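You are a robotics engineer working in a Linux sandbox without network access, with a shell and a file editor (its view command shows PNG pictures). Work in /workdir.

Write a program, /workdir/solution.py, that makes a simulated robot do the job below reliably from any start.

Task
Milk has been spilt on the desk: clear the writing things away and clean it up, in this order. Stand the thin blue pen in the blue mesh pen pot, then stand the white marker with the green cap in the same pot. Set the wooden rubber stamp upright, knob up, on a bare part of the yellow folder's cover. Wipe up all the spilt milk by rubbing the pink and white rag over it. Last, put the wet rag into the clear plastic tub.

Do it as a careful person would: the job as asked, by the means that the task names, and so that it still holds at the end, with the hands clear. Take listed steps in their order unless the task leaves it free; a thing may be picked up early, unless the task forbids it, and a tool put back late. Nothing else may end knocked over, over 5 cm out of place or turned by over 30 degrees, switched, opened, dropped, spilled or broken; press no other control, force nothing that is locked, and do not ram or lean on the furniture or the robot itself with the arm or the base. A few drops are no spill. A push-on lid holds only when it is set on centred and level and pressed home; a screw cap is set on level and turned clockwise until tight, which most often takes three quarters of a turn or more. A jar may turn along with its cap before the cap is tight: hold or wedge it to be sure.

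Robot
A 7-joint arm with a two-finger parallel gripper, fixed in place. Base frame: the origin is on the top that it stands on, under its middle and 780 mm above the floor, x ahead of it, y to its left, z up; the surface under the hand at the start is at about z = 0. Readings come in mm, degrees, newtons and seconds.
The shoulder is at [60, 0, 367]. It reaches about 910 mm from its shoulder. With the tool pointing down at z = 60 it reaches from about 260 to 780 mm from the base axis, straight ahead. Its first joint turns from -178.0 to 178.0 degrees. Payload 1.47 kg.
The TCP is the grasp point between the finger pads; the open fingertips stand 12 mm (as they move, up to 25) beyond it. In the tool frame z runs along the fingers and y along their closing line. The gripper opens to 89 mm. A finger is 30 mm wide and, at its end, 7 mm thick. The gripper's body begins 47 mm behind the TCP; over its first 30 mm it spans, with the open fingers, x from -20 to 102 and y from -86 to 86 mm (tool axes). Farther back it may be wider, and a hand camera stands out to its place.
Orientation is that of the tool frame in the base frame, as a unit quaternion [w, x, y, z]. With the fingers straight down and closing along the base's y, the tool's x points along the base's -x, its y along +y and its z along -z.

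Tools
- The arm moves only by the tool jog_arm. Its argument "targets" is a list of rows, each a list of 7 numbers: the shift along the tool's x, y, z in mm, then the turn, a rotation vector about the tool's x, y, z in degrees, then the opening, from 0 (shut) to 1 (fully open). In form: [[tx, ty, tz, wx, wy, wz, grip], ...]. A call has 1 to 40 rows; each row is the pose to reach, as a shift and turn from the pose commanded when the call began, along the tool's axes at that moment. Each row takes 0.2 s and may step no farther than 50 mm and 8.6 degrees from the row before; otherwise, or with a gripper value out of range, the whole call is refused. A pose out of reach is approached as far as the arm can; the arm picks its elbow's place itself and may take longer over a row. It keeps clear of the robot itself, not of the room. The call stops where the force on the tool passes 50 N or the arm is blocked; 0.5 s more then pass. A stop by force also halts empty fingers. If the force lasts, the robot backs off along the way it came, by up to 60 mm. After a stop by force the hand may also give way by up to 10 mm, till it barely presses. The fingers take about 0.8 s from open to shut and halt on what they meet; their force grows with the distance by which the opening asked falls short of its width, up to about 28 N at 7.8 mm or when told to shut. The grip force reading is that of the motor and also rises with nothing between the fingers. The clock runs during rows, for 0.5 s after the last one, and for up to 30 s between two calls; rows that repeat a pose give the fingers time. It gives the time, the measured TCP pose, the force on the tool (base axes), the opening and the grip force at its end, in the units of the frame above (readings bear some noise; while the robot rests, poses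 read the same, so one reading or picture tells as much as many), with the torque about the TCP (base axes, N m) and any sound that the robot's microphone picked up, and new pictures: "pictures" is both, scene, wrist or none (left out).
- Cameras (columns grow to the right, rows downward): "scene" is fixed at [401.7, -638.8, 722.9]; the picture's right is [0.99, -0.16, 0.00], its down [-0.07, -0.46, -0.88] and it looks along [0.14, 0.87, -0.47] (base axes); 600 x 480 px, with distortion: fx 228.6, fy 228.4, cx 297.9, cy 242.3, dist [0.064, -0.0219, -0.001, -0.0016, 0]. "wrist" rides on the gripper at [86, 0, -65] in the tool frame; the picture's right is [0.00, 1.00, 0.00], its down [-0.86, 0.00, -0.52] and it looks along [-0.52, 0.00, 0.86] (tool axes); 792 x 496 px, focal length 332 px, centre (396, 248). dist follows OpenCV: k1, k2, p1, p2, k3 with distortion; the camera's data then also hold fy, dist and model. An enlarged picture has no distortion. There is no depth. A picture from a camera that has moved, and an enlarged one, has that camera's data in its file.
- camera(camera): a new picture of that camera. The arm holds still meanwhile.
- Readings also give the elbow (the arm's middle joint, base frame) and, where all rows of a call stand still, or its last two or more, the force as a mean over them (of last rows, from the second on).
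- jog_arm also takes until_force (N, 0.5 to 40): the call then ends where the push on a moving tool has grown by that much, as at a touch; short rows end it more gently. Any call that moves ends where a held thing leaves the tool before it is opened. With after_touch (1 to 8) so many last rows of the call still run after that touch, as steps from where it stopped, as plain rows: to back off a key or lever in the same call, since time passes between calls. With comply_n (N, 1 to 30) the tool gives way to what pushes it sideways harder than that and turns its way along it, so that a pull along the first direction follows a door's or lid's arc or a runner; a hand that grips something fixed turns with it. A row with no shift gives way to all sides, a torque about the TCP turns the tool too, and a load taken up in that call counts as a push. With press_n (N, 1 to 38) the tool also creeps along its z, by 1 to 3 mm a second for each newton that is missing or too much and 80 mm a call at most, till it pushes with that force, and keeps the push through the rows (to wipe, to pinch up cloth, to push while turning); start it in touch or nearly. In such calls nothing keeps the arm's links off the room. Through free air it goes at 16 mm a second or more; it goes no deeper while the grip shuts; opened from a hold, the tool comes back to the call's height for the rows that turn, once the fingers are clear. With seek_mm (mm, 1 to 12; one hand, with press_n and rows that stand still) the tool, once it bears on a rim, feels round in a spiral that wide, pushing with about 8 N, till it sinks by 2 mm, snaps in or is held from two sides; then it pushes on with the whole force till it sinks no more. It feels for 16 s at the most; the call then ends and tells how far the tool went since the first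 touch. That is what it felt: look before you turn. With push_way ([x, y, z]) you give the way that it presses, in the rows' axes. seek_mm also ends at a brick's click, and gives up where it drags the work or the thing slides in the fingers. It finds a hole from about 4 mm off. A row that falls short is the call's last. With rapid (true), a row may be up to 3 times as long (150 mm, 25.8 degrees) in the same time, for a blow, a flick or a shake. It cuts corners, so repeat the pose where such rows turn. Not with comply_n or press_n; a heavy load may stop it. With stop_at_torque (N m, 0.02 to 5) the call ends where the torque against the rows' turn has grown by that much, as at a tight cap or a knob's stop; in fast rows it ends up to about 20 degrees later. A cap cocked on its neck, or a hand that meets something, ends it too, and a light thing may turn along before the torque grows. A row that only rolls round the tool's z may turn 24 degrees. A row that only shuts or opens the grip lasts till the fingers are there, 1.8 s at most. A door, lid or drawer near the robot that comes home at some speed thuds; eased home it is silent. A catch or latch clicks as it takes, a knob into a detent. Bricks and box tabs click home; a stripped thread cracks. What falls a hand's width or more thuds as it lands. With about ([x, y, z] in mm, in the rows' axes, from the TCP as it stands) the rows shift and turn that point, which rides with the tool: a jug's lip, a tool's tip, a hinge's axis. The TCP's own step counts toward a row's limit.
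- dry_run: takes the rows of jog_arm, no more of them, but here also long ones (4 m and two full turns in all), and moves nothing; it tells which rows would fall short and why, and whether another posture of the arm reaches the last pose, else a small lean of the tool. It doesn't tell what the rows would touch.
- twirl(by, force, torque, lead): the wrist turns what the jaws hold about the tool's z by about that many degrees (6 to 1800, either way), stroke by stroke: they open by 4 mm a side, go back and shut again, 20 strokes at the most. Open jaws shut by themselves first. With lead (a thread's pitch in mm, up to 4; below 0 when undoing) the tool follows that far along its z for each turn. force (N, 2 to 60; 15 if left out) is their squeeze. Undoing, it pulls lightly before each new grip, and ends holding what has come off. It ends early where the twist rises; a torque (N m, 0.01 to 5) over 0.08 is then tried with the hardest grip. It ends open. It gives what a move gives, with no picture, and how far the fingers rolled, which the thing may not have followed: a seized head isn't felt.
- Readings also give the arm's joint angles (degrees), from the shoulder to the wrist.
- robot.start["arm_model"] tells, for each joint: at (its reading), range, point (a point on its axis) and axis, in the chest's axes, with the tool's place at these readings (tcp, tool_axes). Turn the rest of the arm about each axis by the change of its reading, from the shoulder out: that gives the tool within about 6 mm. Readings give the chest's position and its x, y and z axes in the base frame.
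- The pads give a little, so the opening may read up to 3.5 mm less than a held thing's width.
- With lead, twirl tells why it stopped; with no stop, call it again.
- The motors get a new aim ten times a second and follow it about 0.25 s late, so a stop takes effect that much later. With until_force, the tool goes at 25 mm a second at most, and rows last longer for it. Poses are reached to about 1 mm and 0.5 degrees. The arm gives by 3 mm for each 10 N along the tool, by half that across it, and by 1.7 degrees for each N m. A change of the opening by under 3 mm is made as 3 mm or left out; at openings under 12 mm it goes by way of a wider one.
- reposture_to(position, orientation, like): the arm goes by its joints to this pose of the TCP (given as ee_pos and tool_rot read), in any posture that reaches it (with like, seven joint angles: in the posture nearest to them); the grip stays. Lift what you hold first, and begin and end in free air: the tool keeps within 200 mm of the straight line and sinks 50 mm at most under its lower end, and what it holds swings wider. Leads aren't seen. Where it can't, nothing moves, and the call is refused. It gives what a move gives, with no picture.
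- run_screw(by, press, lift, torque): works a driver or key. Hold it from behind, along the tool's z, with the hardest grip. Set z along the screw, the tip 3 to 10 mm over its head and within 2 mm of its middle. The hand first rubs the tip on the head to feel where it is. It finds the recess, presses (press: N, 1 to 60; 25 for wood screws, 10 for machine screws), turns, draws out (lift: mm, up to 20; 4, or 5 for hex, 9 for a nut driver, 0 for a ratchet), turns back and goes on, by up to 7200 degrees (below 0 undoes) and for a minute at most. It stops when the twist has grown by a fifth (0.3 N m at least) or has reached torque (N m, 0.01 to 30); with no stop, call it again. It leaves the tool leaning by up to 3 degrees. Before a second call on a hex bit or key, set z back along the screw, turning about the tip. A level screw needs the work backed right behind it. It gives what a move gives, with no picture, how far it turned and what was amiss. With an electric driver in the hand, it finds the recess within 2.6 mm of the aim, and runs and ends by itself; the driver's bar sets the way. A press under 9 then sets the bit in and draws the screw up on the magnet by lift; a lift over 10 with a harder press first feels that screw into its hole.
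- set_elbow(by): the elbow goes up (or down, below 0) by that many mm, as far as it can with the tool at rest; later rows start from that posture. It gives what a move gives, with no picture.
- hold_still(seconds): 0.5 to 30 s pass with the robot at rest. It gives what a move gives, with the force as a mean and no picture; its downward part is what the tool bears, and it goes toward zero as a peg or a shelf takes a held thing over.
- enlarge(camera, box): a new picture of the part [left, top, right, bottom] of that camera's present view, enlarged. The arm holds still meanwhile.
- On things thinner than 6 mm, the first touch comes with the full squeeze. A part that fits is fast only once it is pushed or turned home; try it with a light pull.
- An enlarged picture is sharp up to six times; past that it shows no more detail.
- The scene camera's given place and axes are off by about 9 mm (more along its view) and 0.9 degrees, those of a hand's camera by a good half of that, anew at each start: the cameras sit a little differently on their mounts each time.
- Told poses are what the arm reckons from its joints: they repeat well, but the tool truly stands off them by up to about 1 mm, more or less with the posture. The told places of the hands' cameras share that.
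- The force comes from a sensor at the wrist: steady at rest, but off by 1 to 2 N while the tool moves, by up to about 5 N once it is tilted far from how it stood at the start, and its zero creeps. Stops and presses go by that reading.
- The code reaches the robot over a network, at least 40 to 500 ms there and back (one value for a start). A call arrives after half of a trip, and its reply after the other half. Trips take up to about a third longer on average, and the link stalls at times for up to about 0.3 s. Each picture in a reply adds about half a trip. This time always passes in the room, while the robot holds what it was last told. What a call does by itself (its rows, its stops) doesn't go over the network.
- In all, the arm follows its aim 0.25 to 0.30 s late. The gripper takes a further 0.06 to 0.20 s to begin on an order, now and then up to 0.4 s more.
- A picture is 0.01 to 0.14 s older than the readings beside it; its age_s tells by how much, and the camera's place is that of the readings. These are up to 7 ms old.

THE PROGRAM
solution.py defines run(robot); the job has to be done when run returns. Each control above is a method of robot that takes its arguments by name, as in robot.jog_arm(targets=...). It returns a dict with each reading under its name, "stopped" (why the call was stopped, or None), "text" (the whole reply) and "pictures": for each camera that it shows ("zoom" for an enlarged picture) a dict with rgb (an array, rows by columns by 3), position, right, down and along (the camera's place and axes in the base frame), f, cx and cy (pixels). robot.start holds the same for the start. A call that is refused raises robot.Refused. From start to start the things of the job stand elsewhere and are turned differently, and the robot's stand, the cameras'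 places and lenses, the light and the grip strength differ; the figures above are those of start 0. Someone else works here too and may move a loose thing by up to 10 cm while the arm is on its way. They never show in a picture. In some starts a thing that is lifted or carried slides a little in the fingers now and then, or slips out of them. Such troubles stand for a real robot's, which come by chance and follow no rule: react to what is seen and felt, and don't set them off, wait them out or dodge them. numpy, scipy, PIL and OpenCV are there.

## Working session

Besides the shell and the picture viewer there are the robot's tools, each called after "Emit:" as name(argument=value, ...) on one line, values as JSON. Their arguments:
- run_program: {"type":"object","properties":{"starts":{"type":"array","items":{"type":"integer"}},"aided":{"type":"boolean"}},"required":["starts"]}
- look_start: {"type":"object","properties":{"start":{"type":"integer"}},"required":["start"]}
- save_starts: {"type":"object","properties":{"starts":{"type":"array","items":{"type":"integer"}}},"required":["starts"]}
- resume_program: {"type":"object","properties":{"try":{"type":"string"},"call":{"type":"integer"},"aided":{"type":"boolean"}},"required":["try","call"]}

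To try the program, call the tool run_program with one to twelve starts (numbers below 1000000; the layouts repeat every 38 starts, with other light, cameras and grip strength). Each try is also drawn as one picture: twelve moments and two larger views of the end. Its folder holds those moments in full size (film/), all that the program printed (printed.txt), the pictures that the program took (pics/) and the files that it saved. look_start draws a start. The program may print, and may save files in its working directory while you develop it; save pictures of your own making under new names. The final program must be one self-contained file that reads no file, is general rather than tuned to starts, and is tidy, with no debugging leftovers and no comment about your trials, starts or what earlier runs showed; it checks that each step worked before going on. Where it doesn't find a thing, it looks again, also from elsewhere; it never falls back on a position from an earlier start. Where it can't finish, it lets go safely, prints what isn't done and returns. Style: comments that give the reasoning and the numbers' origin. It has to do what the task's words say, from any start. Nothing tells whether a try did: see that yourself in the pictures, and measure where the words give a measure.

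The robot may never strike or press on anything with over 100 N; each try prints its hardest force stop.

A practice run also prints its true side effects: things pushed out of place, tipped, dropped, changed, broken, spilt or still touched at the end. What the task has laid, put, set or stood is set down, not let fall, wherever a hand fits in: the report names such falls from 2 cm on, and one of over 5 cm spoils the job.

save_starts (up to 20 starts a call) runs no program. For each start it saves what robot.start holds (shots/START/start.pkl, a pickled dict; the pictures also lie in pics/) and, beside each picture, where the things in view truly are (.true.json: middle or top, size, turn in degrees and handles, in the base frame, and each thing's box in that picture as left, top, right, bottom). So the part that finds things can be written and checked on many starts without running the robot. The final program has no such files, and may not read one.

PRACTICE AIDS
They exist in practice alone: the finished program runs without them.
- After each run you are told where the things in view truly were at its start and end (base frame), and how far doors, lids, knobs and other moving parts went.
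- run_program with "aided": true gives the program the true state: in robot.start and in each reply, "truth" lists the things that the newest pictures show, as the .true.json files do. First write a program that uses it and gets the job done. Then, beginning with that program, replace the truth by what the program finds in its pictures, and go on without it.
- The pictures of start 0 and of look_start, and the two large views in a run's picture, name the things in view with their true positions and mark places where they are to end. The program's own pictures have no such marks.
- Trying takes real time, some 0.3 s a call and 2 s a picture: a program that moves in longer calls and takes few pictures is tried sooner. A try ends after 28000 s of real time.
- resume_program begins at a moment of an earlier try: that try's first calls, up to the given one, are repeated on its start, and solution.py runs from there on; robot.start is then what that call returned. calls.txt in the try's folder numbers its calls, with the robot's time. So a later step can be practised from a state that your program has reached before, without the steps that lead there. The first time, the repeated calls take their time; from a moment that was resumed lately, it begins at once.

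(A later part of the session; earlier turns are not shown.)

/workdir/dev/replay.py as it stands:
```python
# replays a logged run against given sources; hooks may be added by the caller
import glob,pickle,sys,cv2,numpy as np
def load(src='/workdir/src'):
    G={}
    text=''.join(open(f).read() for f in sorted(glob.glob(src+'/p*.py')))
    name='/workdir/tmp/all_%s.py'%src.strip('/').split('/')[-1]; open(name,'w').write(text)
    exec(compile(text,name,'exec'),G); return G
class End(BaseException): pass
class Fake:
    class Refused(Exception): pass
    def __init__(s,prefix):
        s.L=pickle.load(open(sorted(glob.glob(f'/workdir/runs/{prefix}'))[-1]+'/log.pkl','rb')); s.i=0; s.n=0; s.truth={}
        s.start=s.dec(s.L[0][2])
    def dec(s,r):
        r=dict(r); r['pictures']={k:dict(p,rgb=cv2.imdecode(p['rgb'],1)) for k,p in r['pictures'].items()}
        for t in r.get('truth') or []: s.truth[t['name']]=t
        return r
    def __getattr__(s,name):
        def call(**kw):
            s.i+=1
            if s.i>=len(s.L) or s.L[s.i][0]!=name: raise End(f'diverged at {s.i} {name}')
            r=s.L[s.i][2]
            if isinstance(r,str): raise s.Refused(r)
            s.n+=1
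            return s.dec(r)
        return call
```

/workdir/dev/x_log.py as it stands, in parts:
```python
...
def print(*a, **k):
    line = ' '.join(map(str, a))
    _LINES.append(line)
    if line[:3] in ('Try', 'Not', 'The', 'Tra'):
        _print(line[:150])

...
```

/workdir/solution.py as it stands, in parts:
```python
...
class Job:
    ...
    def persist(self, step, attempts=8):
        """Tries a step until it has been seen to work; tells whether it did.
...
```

Emit:
run_program(starts=[5022,5023,5024,5025,5026,5027,5028,5029,5030,5031])

```text
start 5022: the program ran to its end; ended at 535 s after 274 calls; force stops 0; side effects: none; picture: runs/035_start5022/film.png
truly, at the start (base frame, mm): pen middle [576.0, -79.0, 5.0], turned 37.0 degrees; pen pot middle [445.0, -74.0, 49.0], turned -86.0 degrees; marker pen middle [587.0, 120.0, 9.0], turned -135.0 degrees; rubber stamp middle [256.0, -46.0, 39.0], turned -20.0 degrees; yellow folder middle [553.0, 370.0, 25.0], turned 6.0 degrees; pink rag middle [817.0, 219.0, 8.0], its own corners [[751.0, 137.0, 1.0], [873.0, 185.0, 1.0], [892.0, 296.0, 5.0], [740.0, 297.0, 1.0]], 46% lying open; clear tub middle [450.0, 70.0, 30.0], turned 0.0 degrees
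truly, at the end (base frame, mm): pen middle [447.0, -79.0, 62.0], turned 93.0 degrees; pen pot middle [445.0, -74.0, 49.0], turned -86.0 degrees; marker pen middle [461.0, -65.0, 72.0], turned 126.0 degrees; rubber stamp middle [660.0, 314.0, 62.0], turned -45.0 degrees; yellow folder middle [553.0, 370.0, 25.0], turned 6.0 degrees; pink rag middle [454.0, 63.0, 23.0], its own corners [[462.0, 40.0, 8.0], [462.0, 69.0, 5.0], [402.0, 80.0, 16.0], [428.0, 42.0, 5.0]], 16% lying open; clear tub middle [450.0, 70.0, 30.0], turned 0.0 degrees; near lead plug middle [267.0, 259.0, 20.0], turned 125.0 degrees; near power lead middle [246.0, 236.0, 6.0]; crumpled plastic bag middle [262.0, 246.0, 4.0], its own corners [[159.0, 159.0, 7.0], [348.0, 169.0, 0.0], [366.0, 330.0, 1.0], [166.0, 328.0, 0.0]], 80% lying open; video lead middle [446.0, 307.0, 4.0]; near lead connector middle [232.0, 304.0, 9.0], turned -84.0 degrees; near video lead plug middle [319.0, 337.0, 8.0], turned -98.0 degrees; top paper sheet middle [486.0, 339.0, 26.0], its own corners [[399.0, 224.0, 14.0], [594.0, 244.0, 16.0], [572.0, 454.0, 37.0], [377.0, 433.0, 36.0]], 100% lying open; bottom paper sheet middle [487.0, 337.0, 25.0], its own corners [[396.0, 226.0, 14.0], [592.0, 239.0, 15.0], [578.0, 449.0, 36.0], [382.0, 436.0, 35.0]], 100% lying open; middle paper sheet middle [485.0, 340.0, 26.0], its own corners [[402.0, 222.0, 14.0], [596.0, 248.0, 17.0], [567.0, 457.0, 37.0], [373.0, 431.0, 35.0]], 100% lying open
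truly, parts that move: computer power button slides from 0 (shut) to 2 (open) mm: -0 at the start, -0 to -0 on the way, -0 at the end; lower blue folder cover turns from 0 (shut) to 178 (open) degrees: -0 at the start, -0 to -0 on the way, -0 at the end; upper blue folder cover turns from 0 (shut) to 178 (open) degrees: -0 at the start, -0 to -0 on the way, -0 at the end; yellow folder cover turns from 0 (shut) to 178 (open) degrees: -0 at the start, -0 to -0 on the way, -0 at the end; left key slides from 0 (shut) to 3 (open) mm: -0 at the start, -0 to -0 on the way, -0 at the end; down key slides from 0 (shut) to 3 (open) mm: -0 at the start, -0 to -0 on the way, -0 at the end; right monitor screen turns from 0 (shut) to 16 (open) degrees: -0 at the start, -0 to -0 on the way, -0 at the end; right ctrl key slides from 0 (shut) to 3 (open) mm: 0 at the start, 0 to 0 on the way, 0 at the end
The job is done.

start 5023: the program ran to its end; ended at 381 s after 261 calls; force stops 0; side effects: none; picture: runs/035_start5023/film.png
truly, at the start (base frame, mm): pen middle [502.0, -581.0, 5.0], turned -56.0 degrees; pen pot middle [247.0, -371.0, 49.0], turned -14.0 degrees; marker pen middle [546.0, -420.0, 9.0], turned 45.0 degrees; rubber stamp middle [173.0, -73.0, 39.0], turned -152.0 degrees; yellow folder middle [688.0, -164.0, 25.0], turned -39.0 degrees; pink rag middle [768.0, -458.0, 8.0], its own corners [[663.0, -469.0, 1.0], [783.0, -521.0, 1.0], [875.0, -456.0, 5.0], [769.0, -348.0, 1.0]], 46% lying open; clear tub middle [403.0, -304.0, 30.0], turned -45.0 degrees
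truly, at the end (base frame, mm): pen middle [231.0, -392.0, 74.0], turned 64.0 degrees; pen pot middle [247.0, -371.0, 49.0], turned -14.0 degrees; marker pen middle [236.0, -366.0, 68.0], turned 168.0 degrees; rubber stamp middle [732.0, -282.0, 62.0], turned -19.0 degrees; yellow folder middle [688.0, -164.0, 25.0], turned -39.0 degrees; pink rag middle [391.0, -308.0, 22.0], its own corners [[386.0, -348.0, 5.0], [401.0, -333.0, 5.0], [358.0, -282.0, 23.0], [374.0, -309.0, 5.0]], 15% lying open; clear tub middle [403.0, -304.0, 30.0], turned -45.0 degrees; near power lead middle [377.0, -42.0, 6.0]; near lead plug middle [407.0, -41.0, 20.0], turned 80.0 degrees; crumpled plastic bag middle [395.0, -46.0, 4.0], its own corners [[261.0, -35.0, 7.0], [401.0, -162.0, 0.0], [527.0, -61.0, 1.0], [385.0, 79.0, 0.0]], 80% lying open; near lead connector middle [414.0, 16.0, 9.0], turned -129.0 degrees; small bubble wrap scrap middle [403.0, 42.0, 18.0], its own corners [[354.0, 15.0, 10.0], [427.0, -8.0, 29.0], [450.0, 70.0, 7.0], [376.0, 91.0, 3.0]], 95% lying open; near video lead plug middle [499.0, -23.0, 8.0], turned -143.0 degrees; video lead middle [568.0, -133.0, 4.0]; far lead connector middle [530.0, -37.0, 9.0], turned -137.0 degrees; top paper sheet middle [618.0, -139.0, 26.0], its own corners [[476.0, -159.0, 14.0], [628.0, -283.0, 16.0], [761.0, -119.0, 37.0], [608.0, 5.0, 36.0]], 100% lying open
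truly, parts that move: computer power button slides from 0 (shut) to 2 (open) mm: -0 at the start, -0 to -0 on the way, -0 at the end; lower blue folder cover turns from 0 (shut) to 178 (open) degrees: -0 at the start, -0 to -0 on the way, -0 at the end; upper blue folder cover turns from 0 (shut) to 178 (open) degrees: -0 at the start, -0 to -0 on the way, -0 at the end; yellow folder cover turns from 0 (shut) to 178 (open) degrees: -0 at the start, -0 to -0 on the way, -0 at the end; socket one switch turns from -11 (shut) to 11 (open) degrees: -11 at the start, -11 to -11 on the way, -11 at the end; right key slides from 0 (shut) to 3 (open) mm: -0 at the start, -0 to -0 on the way, -0 at the end; down key slides from 0 (shut) to 3 (open) mm: -0 at the start, -0 to -0 on the way, -0 at the end; up key slides from 0 (shut) to 3 (open) mm: -0 at the start, -0 to -0 on the way, -0 at the end
The job is done.

start 5024: the program ran to its end; ended at 437 s after 282 calls; force stops 0; side effects: none; picture: runs/035_start5024/film.png
truly, at the start (base frame, mm): pen middle [665.0, -95.0, 5.0], turned 0.0 degrees; pen pot middle [567.0, -13.0, 49.0], turned 10.0 degrees; marker pen middle [639.0, 17.0, 9.0], turned 92.0 degrees; rubber stamp middle [175.0, 91.0, 39.0], turned -118.0 degrees; yellow folder middle [553.0, 370.0, 25.0], turned 6.0 degrees; pink rag middle [817.0, 219.0, 8.0], its own corners [[751.0, 137.0, 1.0], [873.0, 185.0, 1.0], [892.0, 296.0, 5.0], [740.0, 297.0, 1.0]], 46% lying open; clear tub middle [450.0, 70.0, 30.0], turned 0.0 degrees; computer case middle [275.0, 544.0, 145.0], turned -5.0 degrees; top paper sheet middle [485.0, 339.0, 26.0], its own corners [[399.0, 224.0, 14.0], [594.0, 244.0, 16.0], [572.0, 454.0,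 37.0], [377.0, 433.0, 35.0]], 100% lying open; middle paper sheet middle [485.0, 340.0, 26.0], its own corners [[402.0, 222.0, 14.0], [596.0, 248.0, 17.0], [567.0, 458.0, 37.0], [373.0, 431.0, 35.0]], 100% lying open; bottom paper sheet middle [487.0, 338.0, 25.0], its own corners [[396.0, 226.0, 14.0], [592.0, 239.0, 15.0], [578.0, 450.0, 36.0], [382.0, 436.0, 35.0]], 100% lying open; far lead connector middle [351.0, 349.0, 9.0], turned -92.0 degrees; near video lead plug middle [319.0, 337.0, 8.0], turned -98.0 degrees; video lead middle [446.0, 307.0, 4.0]; far lead plug middle [325.0, 429.0, 20.0], turned 150.0 degrees; yellow folder cover middle [553.0, 371.0, 27.0], turned to -0.0 degrees (shut 0.0, open 178.0)
truly, at the end (base frame, mm): pen middle [581.0, 16.0, 73.0], turned 99.0 degrees; pen pot middle [575.0, 40.0, 49.0], turned 11.0 degrees; marker pen middle [571.0, 30.0, 67.0], turned 83.0 degrees; rubber stamp middle [668.0, 317.0, 62.0], turned 9.0 degrees; yellow folder middle [553.0, 370.0, 25.0], turned 6.0 degrees; pink rag middle [438.0, 74.0, 20.0], its own corners [[418.0, 48.0, 19.0], [430.0, 63.0, 5.0], [480.0, 19.0, 5.0], [483.0, 112.0, 5.0]], 19% lying open; clear tub middle [450.0, 70.0, 30.0], turned 0.0 degrees; near power lead middle [246.0, 236.0, 6.0]; near lead plug middle [267.0, 259.0, 20.0], turned 125.0 degrees; crumpled plastic bag middle [262.0, 246.0, 4.0], its own corners [[159.0, 159.0, 7.0], [348.0, 169.0, 0.0], [366.0, 330.0, 1.0], [166.0, 328.0, 0.0]], 80% lying open; video lead middle [446.0, 307.0, 4.0]; near lead connector middle [232.0, 304.0, 9.0], turned -84.0 degrees; near video lead plug middle [319.0, 337.0, 8.0], turned -98.0 degrees; top paper sheet middle [485.0, 339.0, 26.0], its own corners [[399.0, 224.0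, 14.0], [594.0, 244.0, 16.0], [572.0, 454.0, 37.0], [377.0, 433.0, 36.0]], 100% lying open; bottom paper sheet middle [487.0, 338.0, 25.0], its own corners [[396.0, 226.0, 14.0], [592.0, 239.0, 15.0], [578.0, 450.0, 36.0], [382.0, 436.0, 35.0]], 100% lying open; middle paper sheet middle [485.0, 340.0, 26.0], its own corners [[402.0, 222.0, 14.0], [596.0, 248.0, 17.0], [567.0, 457.0, 37.0], [373.0, 431.0, 35.0]], 100% lying open
truly, parts that move: yellow folder cover turns from 0 (shut) to 178 (open) degrees: -0 at the start, -0 to -0 on the way, -0 at the end; computer power button slides from 0 (shut) to 2 (open) mm: -0 at the start, -0 to -0 on the way, -0 at the end; lower blue folder cover turns from 0 (shut) to 178 (open) degrees: -0 at the start, -0 to -0 on the way, -0 at the end; upper blue folder cover turns from 0 (shut) to 178 (open) degrees: -0 at the start, -0 to -0 on the way, -0 at the end; left key slides from 0 (shut) to 3 (open) mm: -0 at the start, -0 to -0 on the way, -0 at the end; down key slides from 0 (shut) to 3 (open) mm: -0 at the start, -0 to -0 on the way, -0 at the end; right monitor screen turns from 0 (shut) to 16 (open) degrees: -0 at the start, -0 to -0 on the way, -0 at the end; right key slides from 0 (shut) to 3 (open) mm: -0 at the start, -0 to -0 on the way, -0 at the end
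Trying again: the pot is no longer where it was
The job is done.

start 5025: the program ran to its end; ended at 636 s after 330 calls; force stops 0; side effects: none; picture: runs/035_start5025/film.png
truly, at the start (base frame, mm): pen middle [594.0, -110.0, 5.0], turned 6.0 degrees; pen pot middle [641.0, -20.0, 49.0], turned -39.0 degrees; marker pen middle [664.0, 125.0, 9.0], turned 142.0 degrees; rubber stamp middle [227.0, 82.0, 39.0], turned -101.0 degrees; yellow folder middle [603.0, 370.0, 25.0], turned 6.0 degrees; pink rag middle [867.0, 219.0, 8.0], its own corners [[801.0, 137.0, 1.0], [923.0, 185.0, 1.0], [942.0, 296.0, 5.0], [790.0, 297.0, 1.0]], 46% lying open; clear tub middle [500.0, 70.0, 30.0], turned 0.0 degrees
truly, at the end (base frame, mm): pen middle [651.0, -44.0, 73.0], turned 106.0 degrees; pen pot middle [641.0, -20.0, 49.0], turned -39.0 degrees; marker pen middle [652.0, -25.0, 68.0], turned -47.0 degrees; rubber stamp middle [701.0, 319.0, 62.0], turned 143.0 degrees; yellow folder middle [603.0, 370.0, 25.0], turned 6.0 degrees; pink rag middle [509.0, 59.0, 22.0], its own corners [[523.0, 62.0, 12.0], [522.0, 76.0, 5.0], [490.0, 70.0, 5.0], [470.0, 33.0, 5.0]], 15% lying open; clear tub middle [500.0, 70.0, 30.0], turned 0.0 degrees; near power lead middle [296.0, 236.0, 6.0]; near lead plug middle [317.0, 259.0, 20.0], turned 125.0 degrees; crumpled plastic bag middle [312.0, 246.0, 4.0], its own corners [[209.0, 159.0, 7.0], [398.0, 169.0, 0.0], [416.0, 330.0, 1.0], [216.0, 328.0, 0.0]], 80% lying open; near lead connector middle [282.0, 304.0, 9.0], turned -84.0 degrees; small bubble wrap scrap middle [255.0, 315.0, 18.0], its own corners [[240.0, 261.0, 10.0], [308.0, 296.0, 29.0], [269.0, 368.0, 7.0], [202.0, 331.0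, 3.0]], 95% lying open; near video lead plug middle [369.0, 337.0, 8.0], turned -98.0 degrees; video lead middle [496.0, 307.0, 4.0]; far lead connector middle [401.0, 349.0, 9.0], turned -92.0 degrees; top paper sheet middle [535.0, 339.0, 26.0], its own corners [[449.0, 224.0, 14.0], [644.0, 244.0, 16.0], [622.0, 454.0, 37.0], [427.0, 433.0, 35.0]], 100% lying open
truly, parts that move: computer power button slides from 0 (shut) to 2 (open) mm: -0 at the start, -0 to -0 on the way, -0 at the end; lower blue folder cover turns from 0 (shut) to 178 (open) degrees: -0 at the start, -0 to -0 on the way, -0 at the end; upper blue folder cover turns from 0 (shut) to 178 (open) degrees: -0 at the start, -0 to -0 on the way, -0 at the end; yellow folder cover turns from 0 (shut) to 178 (open) degrees: -0 at the start, -0 to -0 on the way, -0 at the end; left key slides from 0 (shut) to 3 (open) mm: -0 at the start, -0 to -0 on the way, -0 at the end; down key slides from 0 (shut) to 3 (open) mm: -0 at the start, -0 to -0 on the way, -0 at the end; right monitor screen turns from 0 (shut) to 16 (open) degrees: -0 at the start, -0 to -0 on the way, -0 at the end; right ctrl key slides from 0 (shut) to 3 (open) mm: 0 at the start, 0 to 0 on the way, 0 at the end
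The job is done.

start 5026: the program ran to its end; ended at 403 s after 277 calls; force stops 0; side effects: none; picture: runs/035_start5026/film.png
truly, at the start (base frame, mm): pen middle [516.0, -602.0, 5.0], turned -22.0 degrees; pen pot middle [393.0, -408.0, 49.0], turned 31.0 degrees; marker pen middle [495.0, -328.0, 9.0], turned -96.0 degrees; rubber stamp middle [296.0, -380.0, 39.0], turned -142.0 degrees; yellow folder middle [653.0, -129.0, 25.0], turned -39.0 degrees; pink rag middle [732.0, -422.0, 8.0], its own corners [[628.0, -434.0, 1.0], [748.0, -486.0, 1.0], [840.0, -421.0, 5.0], [733.0, -313.0, 1.0]], 46% lying open; clear tub middle [368.0, -269.0, 30.0], turned -45.0 degrees; computer case middle [579.0, 191.0, 145.0], turned -50.0 degrees; small bubble wrap scrap middle [367.0, 78.0, 18.0], its own corners [[319.0, 51.0, 10.0], [391.0, 27.0, 29.0], [415.0, 105.0, 7.0], [341.0, 127.0, 3.0]], 95% lying open; near lead plug middle [372.0, -6.0, 20.0], turned 80.0 degrees; near lead connector middle [379.0, 52.0, 9.0], turned -129.0 degrees; near power lead middle [341.0, -7.0, 6.0]; crumpled plastic bag middle [359.0, -11.0, 4.0], its own corners [[225.0, 0.0, 7.0], [365.0, -126.0, 0.0], [492.0, -26.0, 1.0], [350.0, 114.0, 0.0]], 80% lying open; near video lead plug middle [464.0, 13.0, 8.0], turned -143.0 degrees; far lead connector middle [495.0, -2.0, 9.0], turned -137.0 degrees; far video lead plug middle [376.0, 140.0, 7.0], turned 23.0 degrees
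truly, at the end (base frame, mm): pen middle [378.0, -413.0, 68.0], turned -23.0 degrees; pen pot middle [393.0, -408.0, 49.0], turned 31.0 degrees; marker pen middle [391.0, -418.0, 66.0], turned -157.0 degrees; rubber stamp middle [740.0, -186.0, 69.0], turned 142.0 degrees; yellow folder middle [653.0, -129.0, 25.0], turned -39.0 degrees; pink rag middle [367.0, -271.0, 19.0], its own corners [[353.0, -242.0, 5.0], [343.0, -281.0, 5.0], [388.0, -286.0, 5.0], [389.0, -283.0, 5.0]], 18% lying open; clear tub middle [368.0, -269.0, 30.0], turned -45.0 degrees; near power lead middle [341.0, -7.0, 6.0]; near lead plug middle [372.0, -6.0, 20.0], turned 80.0 degrees; crumpled plastic bag middle [359.0, -11.0, 4.0], its own corners [[225.0, 0.0, 7.0], [365.0, -126.0, 0.0], [492.0, -26.0, 1.0], [350.0, 114.0, 0.0]], 80% lying open; video lead middle [533.0, -98.0, 4.0]; near lead connector middle [379.0, 52.0, 9.0], turned -129.0 degrees; near video lead plug middle [464.0, 13.0, 8.0], turned -143.0 degrees; top paper sheet middle [583.0, -104.0, 26.0], its own corners [[440.0, -124.0, 14.0], [593.0, -247.0, 16.0], [725.0, -83.0, 37.0], [573.0, 40.0, 35.0]], 100% lying open; bottom paper sheet middle [583.0, -105.0, 25.0], its own corners [[440.0, -121.0, 14.0], [588.0, -249.0, 15.0], [726.0, -90.0, 36.0], [579.0, 39.0, 35.0]], 100% lying open; middle paper sheet middle [583.0, -102.0, 26.0], its own corners [[441.0, -127.0, 14.0], [597.0, -245.0, 17.0], [725.0, -77.0, 37.0], [569.0, 41.0, 35.0]], 100% lying open
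truly, parts that move: computer power button slides from 0 (shut) to 2 (open) mm: -0 at the start, -0 to -0 on the way, -0 at the end; lower blue folder cover turns from 0 (shut) to 178 (open) degrees: -0 at the start, -0 to -0 on the way, -0 at the end; upper blue folder cover turns from 0 (shut) to 178 (open) degrees: -0 at the start, -0 to -0 on the way, -0 at the end; yellow folder cover turns from 0 (shut) to 178 (open) degrees: -0 at the start, -0 to -0 on the way, -0 at the end; right ctrl key slides from 0 (shut) to 3 (open) mm: -0 at the start, -0 to -0 on the way, -0 at the end; left key slides from 0 (shut) to 3 (open) mm: -0 at the start, -0 to -0 on the way, -0 at the end; del key slides from 0 (shut) to 3 (open) mm: -0 at the start, -0 to -0 on the way, -0 at the end; right shift key slides from 0 (shut) to 3 (open) mm: -0 at the start, -0 to -0 on the way, -0 at the end
Trying again: there is no way to carry the stamp
The job is done.

start 5027: the program ran to its end; ended at 532 s after 274 calls; force stops 0; side effects: none; picture: runs/035_start5027/film.png
truly, at the start (base frame, mm): pen middle [664.0, -119.0, 5.0], turned -8.0 degrees; pen pot middle [523.0, -95.0, 49.0], turned -176.0 degrees; marker pen middle [626.0, 48.0, 9.0], turned -32.0 degrees; rubber stamp middle [205.0, 108.0, 39.0], turned -23.0 degrees; yellow folder middle [553.0, 370.0, 25.0], turned 6.0 degrees; pink rag middle [817.0, 219.0, 8.0], its own corners [[751.0, 137.0, 1.0], [873.0, 185.0, 1.0], [892.0, 296.0, 5.0], [740.0, 297.0, 1.0]], 46% lying open; clear tub middle [364.0, -45.0, 30.0], turned 156.0 degrees; computer case middle [275.0, 544.0, 145.0], turned -5.0 degrees; small bubble wrap scrap middle [205.0, 315.0, 18.0], its own corners [[190.0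, 261.0, 10.0], [258.0, 296.0, 29.0], [219.0, 368.0, 7.0], [152.0, 331.0, 3.0]], 95% lying open; near lead connector middle [232.0, 304.0, 9.0], turned -84.0 degrees; near video lead plug middle [319.0, 337.0, 8.0], turned -98.0 degrees; near lead plug middle [267.0, 259.0, 20.0], turned 125.0 degrees; far lead connector middle [351.0, 349.0, 9.0], turned -92.0 degrees; far power lead middle [304.0, 420.0, 6.0]; far lead plug middle [325.0, 429.0, 20.0], turned 150.0 degrees; crumpled plastic bag middle [262.0, 246.0, 4.0], its own corners [[159.0, 159.0, 7.0], [348.0, 169.0, 0.0], [366.0, 330.0, 1.0], [166.0, 328.0, 0.0]], 80% lying open
truly, at the end (base frame, mm): pen middle [523.0, -101.0, 62.0], turned 105.0 degrees; pen pot middle [523.0, -95.0, 49.0], turned -176.0 degrees; marker pen middle [502.0, -101.0, 72.0], turned -149.0 degrees; rubber stamp middle [660.0, 311.0, 61.0], turned -136.0 degrees; yellow folder middle [553.0, 370.0, 25.0], turned 6.0 degrees; pink rag middle [364.0, -46.0, 20.0], its own corners [[357.0, -35.0, 5.0], [335.0, -46.0, 5.0], [395.0, -72.0, 5.0], [398.0, -31.0, 5.0]], 19% lying open; clear tub middle [364.0, -45.0, 30.0], turned 156.0 degrees; near power lead middle [246.0, 236.0, 6.0]; near lead plug middle [267.0, 259.0, 20.0], turned 125.0 degrees; crumpled plastic bag middle [262.0, 246.0, 4.0], its own corners [[159.0, 159.0, 7.0], [348.0, 169.0, 0.0], [366.0, 330.0, 1.0], [166.0, 328.0, 0.0]], 80% lying open; video lead middle [446.0, 307.0, 4.0]; near lead connector middle [232.0, 304.0, 9.0], turned -84.0 degrees; near video lead plug middle [319.0, 337.0, 8.0], turned -98.0 degrees; top paper sheet middle [485.0, 339.0, 26.0], its own corners [[399.0, 224.0, 14.0], [594.0, 244.0, 16.0], [572.0, 454.0, 37.0], [377.0,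 433.0, 36.0]], 100% lying open; bottom paper sheet middle [487.0, 338.0, 25.0], its own corners [[397.0, 226.0, 14.0], [592.0, 239.0, 15.0], [578.0, 450.0, 36.0], [382.0, 436.0, 35.0]], 100% lying open; middle paper sheet middle [484.0, 340.0, 26.0], its own corners [[402.0, 222.0, 14.0], [596.0, 248.0, 17.0], [567.0, 458.0, 37.0], [373.0, 431.0, 35.0]], 100% lying open
truly, parts that move: computer power button slides from 0 (shut) to 2 (open) mm: -0 at the start, -0 to -0 on the way, -0 at the end; lower blue folder cover turns from 0 (shut) to 178 (open) degrees: -0 at the start, -0 to -0 on the way, -0 at the end; upper blue folder cover turns from 0 (shut) to 178 (open) degrees: -0 at the start, -0 to -0 on the way, -0 at the end; yellow folder cover turns from 0 (shut) to 178 (open) degrees: -0 at the start, -0 to -0 on the way, -0 at the end; left key slides from 0 (shut) to 3 (open) mm: -0 at the start, -0 to -0 on the way, -0 at the end; down key slides from 0 (shut) to 3 (open) mm: -0 at the start, -0 to -0 on the way, -0 at the end; right monitor screen turns from 0 (shut) to 16 (open) degrees: -0 at the start, -0 to -0 on the way, -0 at the end; right ctrl key slides from 0 (shut) to 3 (open) mm: 0 at the start, 0 to 0 on the way, 0 at the end
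The job is done.

start 5028: the program ran to its end; ended at 569 s after 359 calls; force stops 0; side effects: none; picture: runs/035_start5028/film.png
truly, at the start (base frame, mm): pen middle [843.0, -79.0, 5.0], turned 14.0 degrees; pen pot middle [679.0, 15.0, 49.0], turned -65.0 degrees; marker pen middle [656.0, 133.0, 9.0], turned -150.0 degrees; rubber stamp middle [376.0, 13.0, 39.0], turned 99.0 degrees; yellow folder middle [603.0, 370.0, 25.0], turned 6.0 degrees; pink rag middle [867.0, 219.0, 8.0], its own corners [[801.0, 137.0, 1.0], [923.0, 185.0, 1.0], [942.0, 296.0, 5.0], [790.0, 297.0, 1.0]], 46% lying open; clear tub middle [500.0, 70.0, 30.0], turned 0.0 degrees; near lead plug middle [317.0, 259.0, 20.0], turned 125.0 degrees; crumpled plastic bag middle [312.0, 246.0, 4.0], its own corners [[209.0, 159.0, 7.0], [398.0, 169.0, 0.0], [416.0, 330.0, 1.0], [216.0, 328.0, 0.0]], 80% lying open; near power lead middle [296.0, 236.0, 6.0]; near video lead plug middle [369.0, 337.0, 8.0], turned -98.0 degrees; near lead connector middle [282.0, 304.0, 9.0], turned -84.0 degrees; small bubble wrap scrap middle [255.0, 315.0, 18.0], its own corners [[240.0, 261.0, 10.0], [308.0, 296.0, 29.0], [269.0, 368.0, 7.0], [202.0, 331.0, 3.0]], 95% lying open; far lead connector middle [401.0, 349.0, 9.0], turned -92.0 degrees; computer case middle [325.0, 544.0, 145.0], turned -5.0 degrees; top paper sheet middle [535.0, 339.0, 26.0], its own corners [[449.0, 224.0, 14.0], [644.0, 244.0, 16.0], [622.0, 454.0, 37.0], [427.0, 433.0, 35.0]], 100% lying open
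truly, at the end (base frame, mm): pen middle [677.0, -1.0, 68.0], turned 104.0 degrees; pen pot middle [679.0, 15.0, 49.0], turned -65.0 degrees; marker pen middle [668.0, 14.0, 66.0], turned -112.0 degrees; rubber stamp middle [702.0, 320.0, 62.0], turned 169.0 degrees; yellow folder middle [603.0, 370.0, 25.0], turned 6.0 degrees; pink rag middle [509.0, 57.0, 23.0], its own corners [[548.0, 64.0, 5.0], [499.0, 26.0, 8.0], [470.0, 59.0, 5.0], [482.0, 46.0, 14.0]], 12% lying open; clear tub middle [500.0, 70.0, 30.0], turned 0.0 degrees; near power lead middle [296.0, 236.0, 6.0]; near lead plug middle [317.0, 259.0, 20.0], turned 125.0 degrees; crumpled plastic bag middle [312.0, 246.0, 4.0], its own corners [[209.0, 159.0, 7.0], [398.0, 169.0, 0.0], [416.0, 330.0, 1.0], [216.0, 328.0, 0.0]], 80% lying open; near lead connector middle [282.0, 304.0, 9.0], turned -84.0 degrees; small bubble wrap scrap middle [255.0, 315.0, 18.0], its own corners [[240.0, 261.0, 10.0], [308.0, 296.0, 29.0], [269.0, 368.0, 7.0], [202.0, 331.0, 3.0]], 95% lying open; near video lead plug middle [369.0, 337.0, 8.0], turned -98.0 degrees; video lead middle [496.0, 307.0, 4.0]; far lead connector middle [401.0, 349.0, 9.0], turned -92.0 degrees; top paper sheet middle [536.0, 339.0, 26.0], its own corners [[449.0, 224.0, 14.0], [644.0, 244.0, 16.0], [622.0, 454.0, 37.0], [427.0, 433.0, 35.0]], 100% lying open
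truly, parts that move: computer power button slides from 0 (shut) to 2 (open) mm: -0 at the start, -0 to -0 on the way, -0 at the end; lower blue folder cover turns from 0 (shut) to 178 (open) degrees: -0 at the start, -0 to -0 on the way, -0 at the end; upper blue folder cover turns from 0 (shut) to 178 (open) degrees: -0 at the start, -0 to -0 on the way, -0 at the end; yellow folder cover turns from 0 (shut) to 178 (open) degrees: -0 at the start, -0 to -0 on the way, -0 at the end; left key slides from 0 (shut) to 3 (open) mm: -0 at the start, -0 to -0 on the way, -0 at the end; down key slides from 0 (shut) to 3 (open) mm: -0 at the start, -0 to -0 on the way, -0 at the end; right monitor screen turns from 0 (shut) to 16 (open) degrees: -0 at the start, -0 to -0 on the way, -0 at the end; enter key slides from 0 (shut) to 3 (open) mm: -0 at the start, -0 to -0 on the way, -0 at the end
The job is done.

start 5029: the program ran to its end; ended at 492 s after 307 calls; force stops 0; side effects: none; picture: runs/035_start5029/film.png
truly, at the start (base frame, mm): pen middle [759.0, -83.0, 5.0], turned 62.0 degrees; pen pot middle [605.0, 15.0, 49.0], turned 17.0 degrees; marker pen middle [591.0, 130.0, 9.0], turned 27.0 degrees; rubber stamp middle [240.0, -99.0, 39.0], turned 160.0 degrees; yellow folder middle [603.0, 370.0, 25.0], turned 6.0 degrees; pink rag middle [867.0, 219.0, 8.0], its own corners [[801.0, 137.0, 1.0], [923.0, 185.0, 1.0], [942.0, 296.0, 5.0], [790.0, 297.0, 1.0]], 46% lying open; clear tub middle [398.0, 71.0, 30.0], turned 103.0 degrees
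truly, at the end (base frame, mm): pen middle [609.0, 20.0, 63.0], turned -174.0 degrees; pen pot middle [605.0, 15.0, 49.0], turned 17.0 degrees; marker pen middle [602.0, -8.0, 72.0], turned -69.0 degrees; rubber stamp middle [709.0, 314.0, 62.0], turned 142.0 degrees; yellow folder middle [603.0, 370.0, 25.0], turned 6.0 degrees; pink rag middle [378.0, 63.0, 22.0], its own corners [[372.0, 45.0, 8.0], [409.0, 42.0, 5.0], [358.0, 61.0, 5.0], [339.0, 97.0, 5.0]], 14% lying open; clear tub middle [398.0, 71.0, 30.0], turned 103.0 degrees; near power lead middle [296.0, 236.0, 6.0]; near lead plug middle [317.0, 259.0, 20.0], turned 125.0 degrees; crumpled plastic bag middle [312.0, 246.0, 4.0], its own corners [[209.0, 159.0, 7.0], [398.0, 169.0, 0.0], [416.0, 330.0, 1.0], [216.0, 328.0, 0.0]], 80% lying open; near lead connector middle [282.0, 304.0, 9.0], turned -84.0 degrees; small bubble wrap scrap middle [255.0, 315.0, 18.0], its own corners [[240.0, 261.0, 10.0], [308.0, 296.0, 29.0], [269.0, 368.0, 7.0], [202.0, 331.0, 3.0]], 95% lying open; near video lead plug middle [369.0, 337.0, 8.0], turned -98.0 degrees; video lead middle [496.0, 307.0, 4.0]; far lead connector middle [401.0, 349.0, 9.0], turned -92.0 degrees; top paper sheet middle [535.0, 339.0, 26.0], its own corners [[449.0, 224.0, 14.0], [644.0, 244.0, 16.0], [622.0, 454.0, 37.0], [427.0, 433.0, 35.0]], 100% lying open
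truly, parts that move: computer power button slides from 0 (shut) to 2 (open) mm: -0 at the start, -0 to -0 on the way, -0 at the end; lower blue folder cover turns from 0 (shut) to 178 (open) degrees: -0 at the start, -0 to -0 on the way, -0 at the end; upper blue folder cover turns from 0 (shut) to 178 (open) degrees: -0 at the start, -0 to -0 on the way, -0 at the end; yellow folder cover turns from 0 (shut) to 178 (open) degrees: -0 at the start, -0 to -0 on the way, -0 at the end; number pad zero key slides from 0 (shut) to 3 (open) mm: -0 at the start, -0 to -0 on the way, -0 at the end; number pad enter key slides from 0 (shut) to 3 (open) mm: -0 at the start, -0 to -0 on the way, -0 at the end; number pad plus key slides from 0 (shut) to 3 (open) mm: -0 at the start, -0 to -0 on the way, -0 at the end; del key slides from 0 (shut) to 3 (open) mm: -0 at the start, -0 to -0 on the way, -0 at the end
Trying again: the pen isn't in the fingers
The job is done.

start 5030: the program ran to its end; ended at 427 s after 262 calls; force stops 0; side effects: none; picture: runs/035_start5030/film.png
truly, at the start (base frame, mm): pen middle [759.0, -103.0, 5.0], turned 13.0 degrees; pen pot middle [583.0, -53.0, 49.0], turned 30.0 degrees; marker pen middle [638.0, 123.0, 9.0], turned -145.0 degrees; rubber stamp middle [333.0, 17.0, 39.0], turned -107.0 degrees; yellow folder middle [603.0, 370.0, 25.0], turned 6.0 degrees; pink rag middle [867.0, 219.0, 8.0], its own corners [[801.0, 137.0, 1.0], [923.0, 185.0, 1.0], [942.0, 296.0, 5.0], [790.0, 297.0, 1.0]], 46% lying open; clear tub middle [451.0, 29.0, 30.0], turned -177.0 degrees; near lead plug middle [317.0, 259.0, 20.0], turned 125.0 degrees; crumpled plastic bag middle [312.0, 246.0, 4.0], its own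 corners [[209.0, 159.0, 7.0], [398.0, 169.0, 0.0], [416.0, 330.0, 1.0], [216.0, 328.0, 0.0]], 80% lying open; near power lead middle [296.0, 236.0, 6.0]; video lead middle [496.0, 307.0, 4.0]; top paper sheet middle [535.0, 339.0, 26.0], its own corners [[449.0, 224.0, 14.0], [644.0, 244.0, 16.0], [622.0, 454.0, 37.0], [427.0, 433.0, 35.0]], 100% lying open; bottom paper sheet middle [537.0, 338.0, 25.0], its own corners [[446.0, 226.0, 14.0], [642.0, 239.0, 15.0], [628.0, 450.0, 36.0], [432.0, 436.0, 35.0]], 100% lying open; middle paper sheet middle [535.0, 340.0, 26.0], its own corners [[452.0, 222.0, 14.0], [646.0, 248.0, 17.0], [617.0, 458.0, 37.0], [423.0, 431.0, 35.0]], 100% lying open; near video lead plug middle [369.0, 337.0, 8.0], turned -98.0 degrees; near lead connector middle [282.0, 304.0, 9.0], turned -84.0 degrees
truly, at the end (base frame, mm): pen middle [570.0, -74.0, 73.0], turned 51.0 degrees; pen pot middle [583.0, -53.0, 49.0], turned 30.0 degrees; marker pen middle [583.0, -63.0, 67.0], turned -89.0 degrees; rubber stamp middle [697.0, 313.0, 61.0], turned -116.0 degrees; yellow folder middle [603.0, 370.0, 25.0], turned 6.0 degrees; pink rag middle [452.0, 31.0, 19.0], its own corners [[499.0, -33.0, 5.0], [467.0, 16.0, 5.0], [418.0, 54.0, 5.0], [425.0, -6.0, 9.0]], 19% lying open; clear tub middle [451.0, 29.0, 30.0], turned -177.0 degrees; near power lead middle [296.0, 236.0, 6.0]; near lead plug middle [317.0, 259.0, 20.0], turned 125.0 degrees; crumpled plastic bag middle [312.0, 246.0, 4.0], its own corners [[209.0, 159.0, 7.0], [398.0, 169.0, 0.0], [416.0, 330.0, 1.0], [216.0, 328.0, 0.0]], 80% lying open; near lead connector middle [282.0, 304.0, 9.0], turned -84.0 degrees; small bubble wrap scrap middle [255.0, 315.0, 18.0], its own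 corners [[240.0, 261.0, 10.0], [308.0, 296.0, 29.0], [269.0, 368.0, 7.0], [202.0, 331.0, 3.0]], 95% lying open; near video lead plug middle [369.0, 337.0, 8.0], turned -98.0 degrees; video lead middle [496.0, 307.0, 4.0]; far lead connector middle [401.0, 349.0, 9.0], turned -92.0 degrees; top paper sheet middle [535.0, 339.0, 26.0], its own corners [[449.0, 224.0, 14.0], [644.0, 244.0, 16.0], [622.0, 454.0, 37.0], [427.0, 433.0, 35.0]], 100% lying open
truly, parts that move: computer power button slides from 0 (shut) to 2 (open) mm: -0 at the start, -0 to -0 on the way, -0 at the end; lower blue folder cover turns from 0 (shut) to 178 (open) degrees: -0 at the start, -0 to -0 on the way, -0 at the end; upper blue folder cover turns from 0 (shut) to 178 (open) degrees: -0 at the start, -0 to -0 on the way, -0 at the end; yellow folder cover turns from 0 (shut) to 178 (open) degrees: -0 at the start, -0 to -0 on the way, -0 at the end; left key slides from 0 (shut) to 3 (open) mm: -0 at the start, -0 to -0 on the way, -0 at the end; down key slides from 0 (shut) to 3 (open) mm: -0 at the start, -0 to -0 on the way, -0 at the end; right ctrl key slides from 0 (shut) to 3 (open) mm: 0 at the start, 0 to 0 on the way, 0 at the end; right shift key slides from 0 (shut) to 3 (open) mm: -0 at the start, -0 to -0 on the way, -0 at the end
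The job is done.

start 5031: the program ran to its end; ended at 604 s after 334 calls; force stops 0; side effects: none; picture: runs/035_start5031/film.png
truly, at the start (base frame, mm): pen middle [738.0, -109.0, 5.0], turned -20.0 degrees; pen pot middle [597.0, 0.0, 49.0], turned -172.0 degrees; marker pen middle [580.0, 75.0, 9.0], turned 175.0 degrees; rubber stamp middle [369.0, -62.0, 39.0], turned -57.0 degrees; yellow folder middle [553.0, 370.0, 25.0], turned 6.0 degrees; pink rag middle [817.0, 219.0, 8.0], its own corners [[751.0, 137.0, 1.0], [873.0, 185.0, 1.0], [892.0, 296.0, 5.0], [740.0, 297.0, 1.0]], 46% lying open; clear tub middle [396.0, 76.0, 30.0], turned -84.0 degrees; near lead plug middle [267.0, 259.0, 20.0], turned 125.0 degrees; near power lead middle [246.0, 236.0, 6.0]; crumpled plastic bag middle [262.0, 246.0, 4.0], its own corners [[159.0, 159.0, 7.0], [348.0, 169.0, 0.0], [366.0, 330.0, 1.0], [166.0, 328.0, 0.0]], 80% lying open
truly, at the end (base frame, mm): pen middle [601.0, -16.0, 68.0], turned 97.0 degrees; pen pot middle [597.0, 0.0, 49.0], turned -172.0 degrees; marker pen middle [599.0, -1.0, 67.0], turned 92.0 degrees; rubber stamp middle [671.0, 320.0, 62.0], turned 30.0 degrees; yellow folder middle [553.0, 370.0, 25.0], turned 6.0 degrees; pink rag middle [399.0, 65.0, 22.0], its own corners [[407.0, 107.0, 5.0], [396.0, 53.0, 5.0], [382.0, 58.0, 6.0], [433.0, 66.0, 6.0]], 15% lying open; clear tub middle [396.0, 76.0, 30.0], turned -84.0 degrees; near lead plug middle [267.0, 259.0, 20.0], turned 125.0 degrees; near power lead middle [246.0, 236.0, 6.0]; crumpled plastic bag middle [262.0, 246.0, 4.0], its own corners [[159.0, 159.0, 7.0], [348.0, 169.0, 0.0], [366.0, 330.0, 1.0], [166.0, 328.0, 0.0]], 80%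 lying open; video lead middle [446.0, 307.0, 4.0]; near lead connector middle [232.0, 304.0, 9.0], turned -84.0 degrees; near video lead plug middle [319.0, 337.0, 8.0], turned -98.0 degrees; top paper sheet middle [486.0, 339.0, 26.0], its own corners [[399.0, 224.0, 14.0], [594.0, 244.0, 16.0], [572.0, 454.0, 37.0], [377.0, 433.0, 36.0]], 100% lying open; bottom paper sheet middle [487.0, 338.0, 25.0], its own corners [[396.0, 226.0, 14.0], [592.0, 239.0, 15.0], [578.0, 449.0, 36.0], [382.0, 436.0, 35.0]], 100% lying open; middle paper sheet middle [485.0, 340.0, 26.0], its own corners [[402.0, 222.0, 14.0], [596.0, 248.0, 17.0], [567.0, 457.0, 37.0], [373.0, 431.0, 35.0]], 100% lying open
truly, parts that move: computer power button slides from 0 (shut) to 2 (open) mm: -0 at the start, -0 to -0 on the way, -0 at the end; lower blue folder cover turns from 0 (shut) to 178 (open) degrees: -0 at the start, -0 to -0 on the way, -0 at the end; upper blue folder cover turns from 0 (shut) to 178 (open) degrees: -0 at the start, -0 to -0 on the way, -0 at the end; yellow folder cover turns from 0 (shut) to 178 (open) degrees: -0 at the start, -0 to -0 on the way, -0 at the end; left key slides from 0 (shut) to 3 (open) mm: -0 at the start, -0 to -0 on the way, -0 at the end; right ctrl key slides from 0 (shut) to 3 (open) mm: -0 at the start, -0 to 0.2 on the way, 0 at the end; down key slides from 0 (shut) to 3 (open) mm: -0 at the start, -0 to -0 on the way, -0 at the end; right shift key slides from 0 (shut) to 3 (open) mm: -0 at the start, -0 to -0 on the way, -0 at the end
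Trying again: the marker isn't in the fingers
Trying again: the stamp is no longer where it was
The job is done.
```

```bash
cd /workdir && python dev/endcheck.py '035_*' && cat dev/endpics.py
```

```text
# for each run: top view of the milk area from the first and from the last survey
import sys; sys.path.insert(0,'dev')
from lib import *
import re
ims=[];names=[]
for run in sorted(sum([glob.glob('runs/'+a) for a in sys.argv[1:]],[])):
    pre=run[5:]; L=runlog(pre); view=logcal(L,pre); txt=open(run+'/log.txt').read()
    c=np.array([*map(float,re.search(r'milk \[\s*(\S+)\s+(\S+)',txt).groups()),0])
    ch=Chart(c,130,0.8)
    cams=[i for i,e in enumerate(L) if e[0]=='camera' and e[1]['camera']=='wrist']
    def best(idx):
        V=[view(i) for i in idx]; V=[v for v in V if v.sample(v.clear,ch.points).mean()>.9]
        v=min(V,key=lambda v:length(v.place-c)+3*length(level(v.place-c)))
        return v.sample(v.rgb,ch.points)[::-1]
    last=int(re.findall(r'== survey[^\n]*\n(?:\s+TRUTH[^\n]*\n)*\s+(\d+)',txt)[-1])
    ims+= [best(cams[:8]),best([i for i in cams if i>=last])]; names+=[pre+' before',pre+' after']
mont([np.ascontiguousarray(i[...,::-1]) for i in ims],6,'/workdir/tmp/b.png',names)
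```

View /workdir/tmp/b.png

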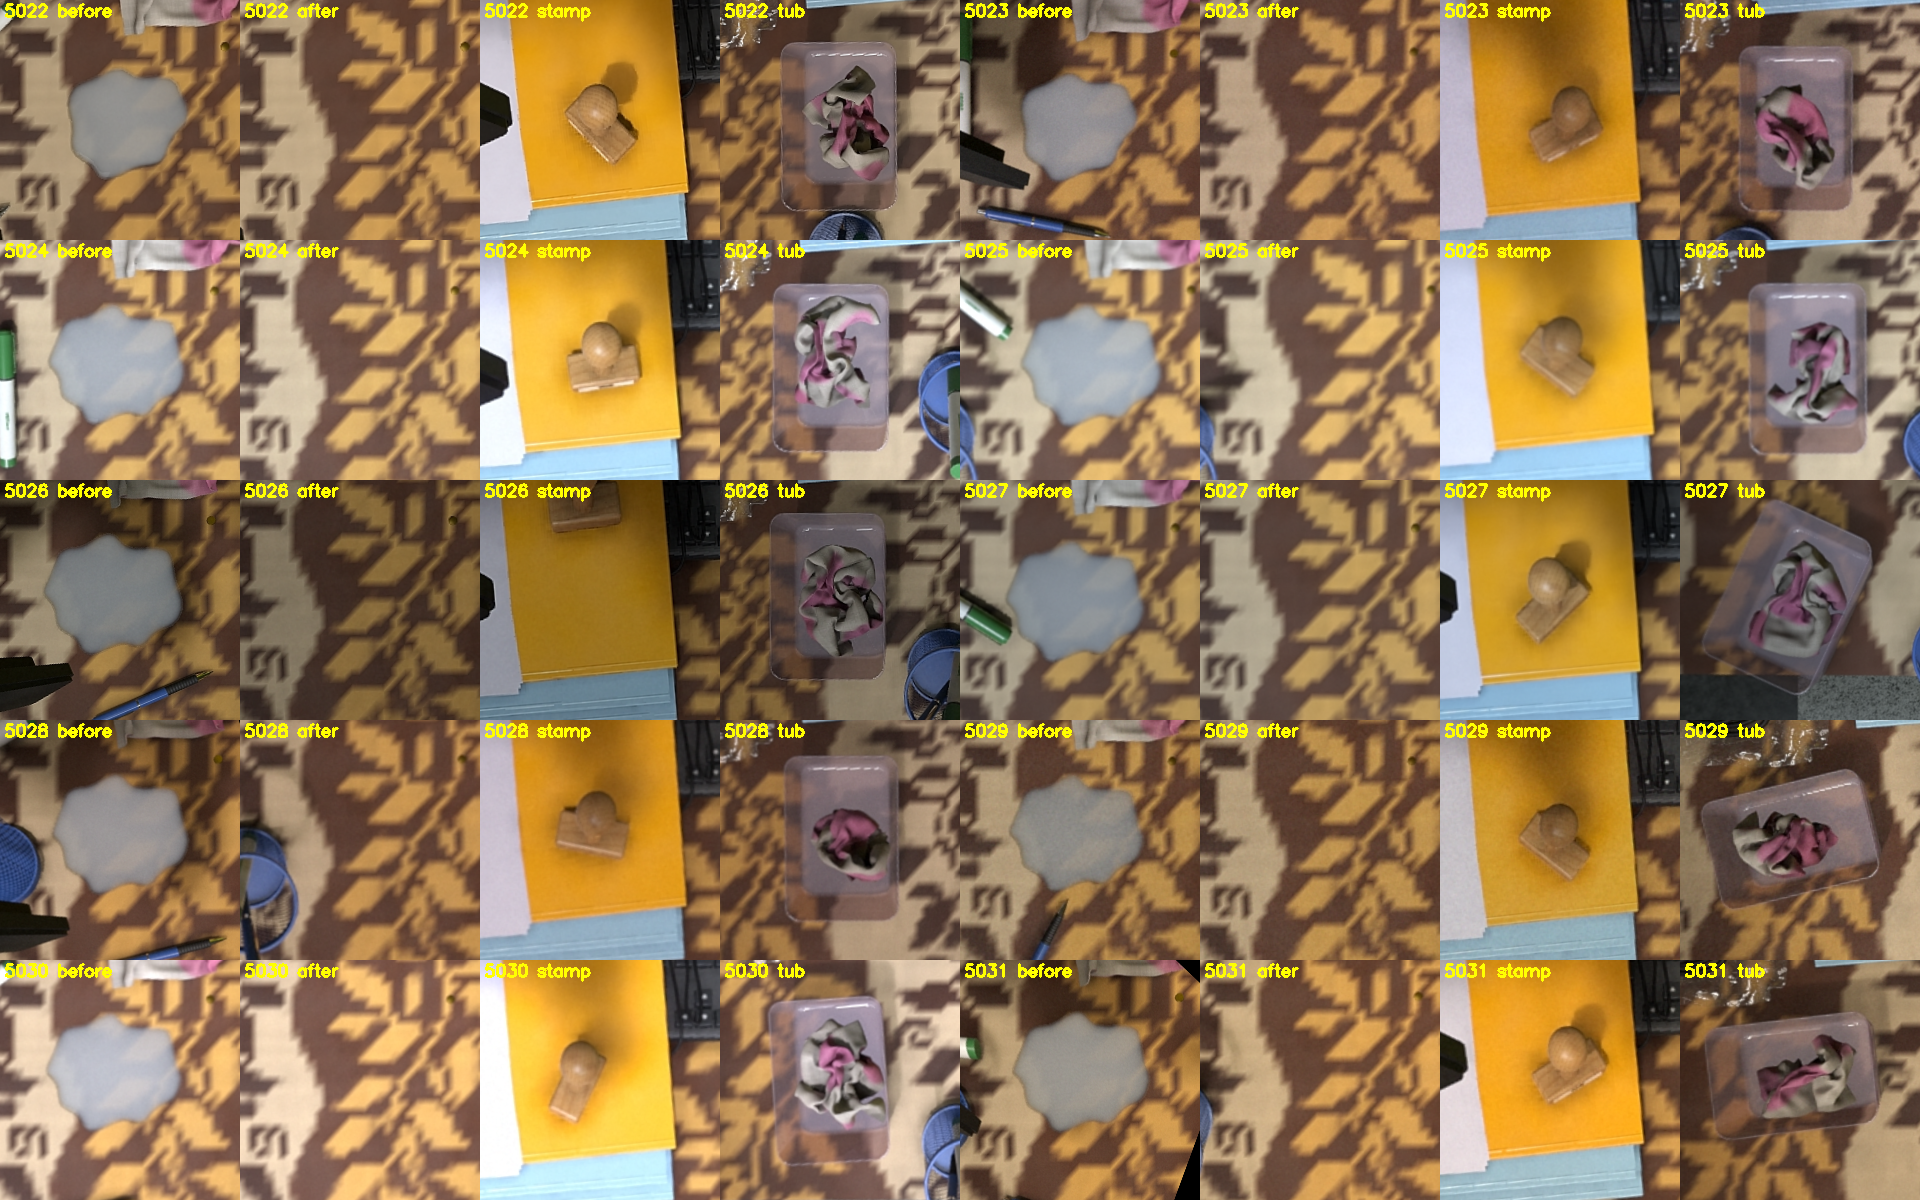

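```bash
cd /workdir; grep -l "no way to carry" runs/0[23]*/printed.txt | while read f; do d=$(dirname $f); echo "$d $(grep -c 'no way to carry' $f) $(grep 'no way to carry' $f | awk '{print $NF}' | tr '\n' ' ') $(ls $d | grep -c log.pkl)"; done
cat > dev/t_carry.py <<'E'
# replays a logged run with its own sources up to a failing carry, and keeps the state there
import sys,os; sys.path.insert(0,'/workdir/dev')
from replay import *
os.chdir('/workdir/tmp')
run=sys.argv[1]; text=open(f'/workdir/runs/{run}/solution.py').read()
short='_short' in text
text=text.split('# ---- development add-on')[0]
G={'print':lambda *a,**k:None}; exec(compile(text,'s','exec'),G)
R=Fake(run); A=G['Arm']; old=A.carry; job=G['Job'](R)
def carry(self,plan,rise,solids):
    before=dict(self.reply,pictures=None); out=old(self,plan,rise,solids)
    if not out:
        s=job.scene
        pickle.dump(dict(reply=before,load=self.load,limp=self.limp,plan=(plan.cost,plan.index,tuple(plan.pose),plan.joints),rise=rise,held=job.held.name,grip=None if job.grip is None else tuple(job.grip),
            poses={t.name:tuple(p) for t,p in s.poses.items()},top=s.top,milk=s.milk,bare=s.bare,rag=s.rag,room=tuple(s.room),fixed={k:v for k,v in job.eyes.fixed.items() if k!='rgb'},
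            calls=[(e[0],str(e[2])[:200] if isinstance(e[2],str) else e[2].get('would fall short')) for e in R.L[i0[0]+1:R.i+1]]),open(f'/workdir/tmp/carry_{run}.pkl','wb'))
        print(run,'kept at',R.n); raise End()
    return out
i0=[0]
def c2(self,*a): i0[0]=R.i; return carry(self,*a)
A.carry=c2
try:
    if short: job.persist(job.stand_pen), job.persist(job.stand_marker, 4), job.persist(job.set_stamp)
    else:
        for st in (job.stand_pen,job.stand_marker,job.set_stamp,job.wipe_milk,job.stow_rag): job.persist(st)
except End as e: sys.stdout.write(f'{run} {e}\n')
E
```

```text
runs/020_start218 1 marker  1
runs/021_start241 1 rag  1
runs/023_start1012 1 marker  0
runs/028_start5010 1 stamp  0
runs/029_start5002 2 marker rag  0
runs/030_start5014 2 marker rag  0
runs/030_start5021 1 rag  0
runs/031_start5014 1 stamp  1
runs/035_start5026 1 stamp  0
```

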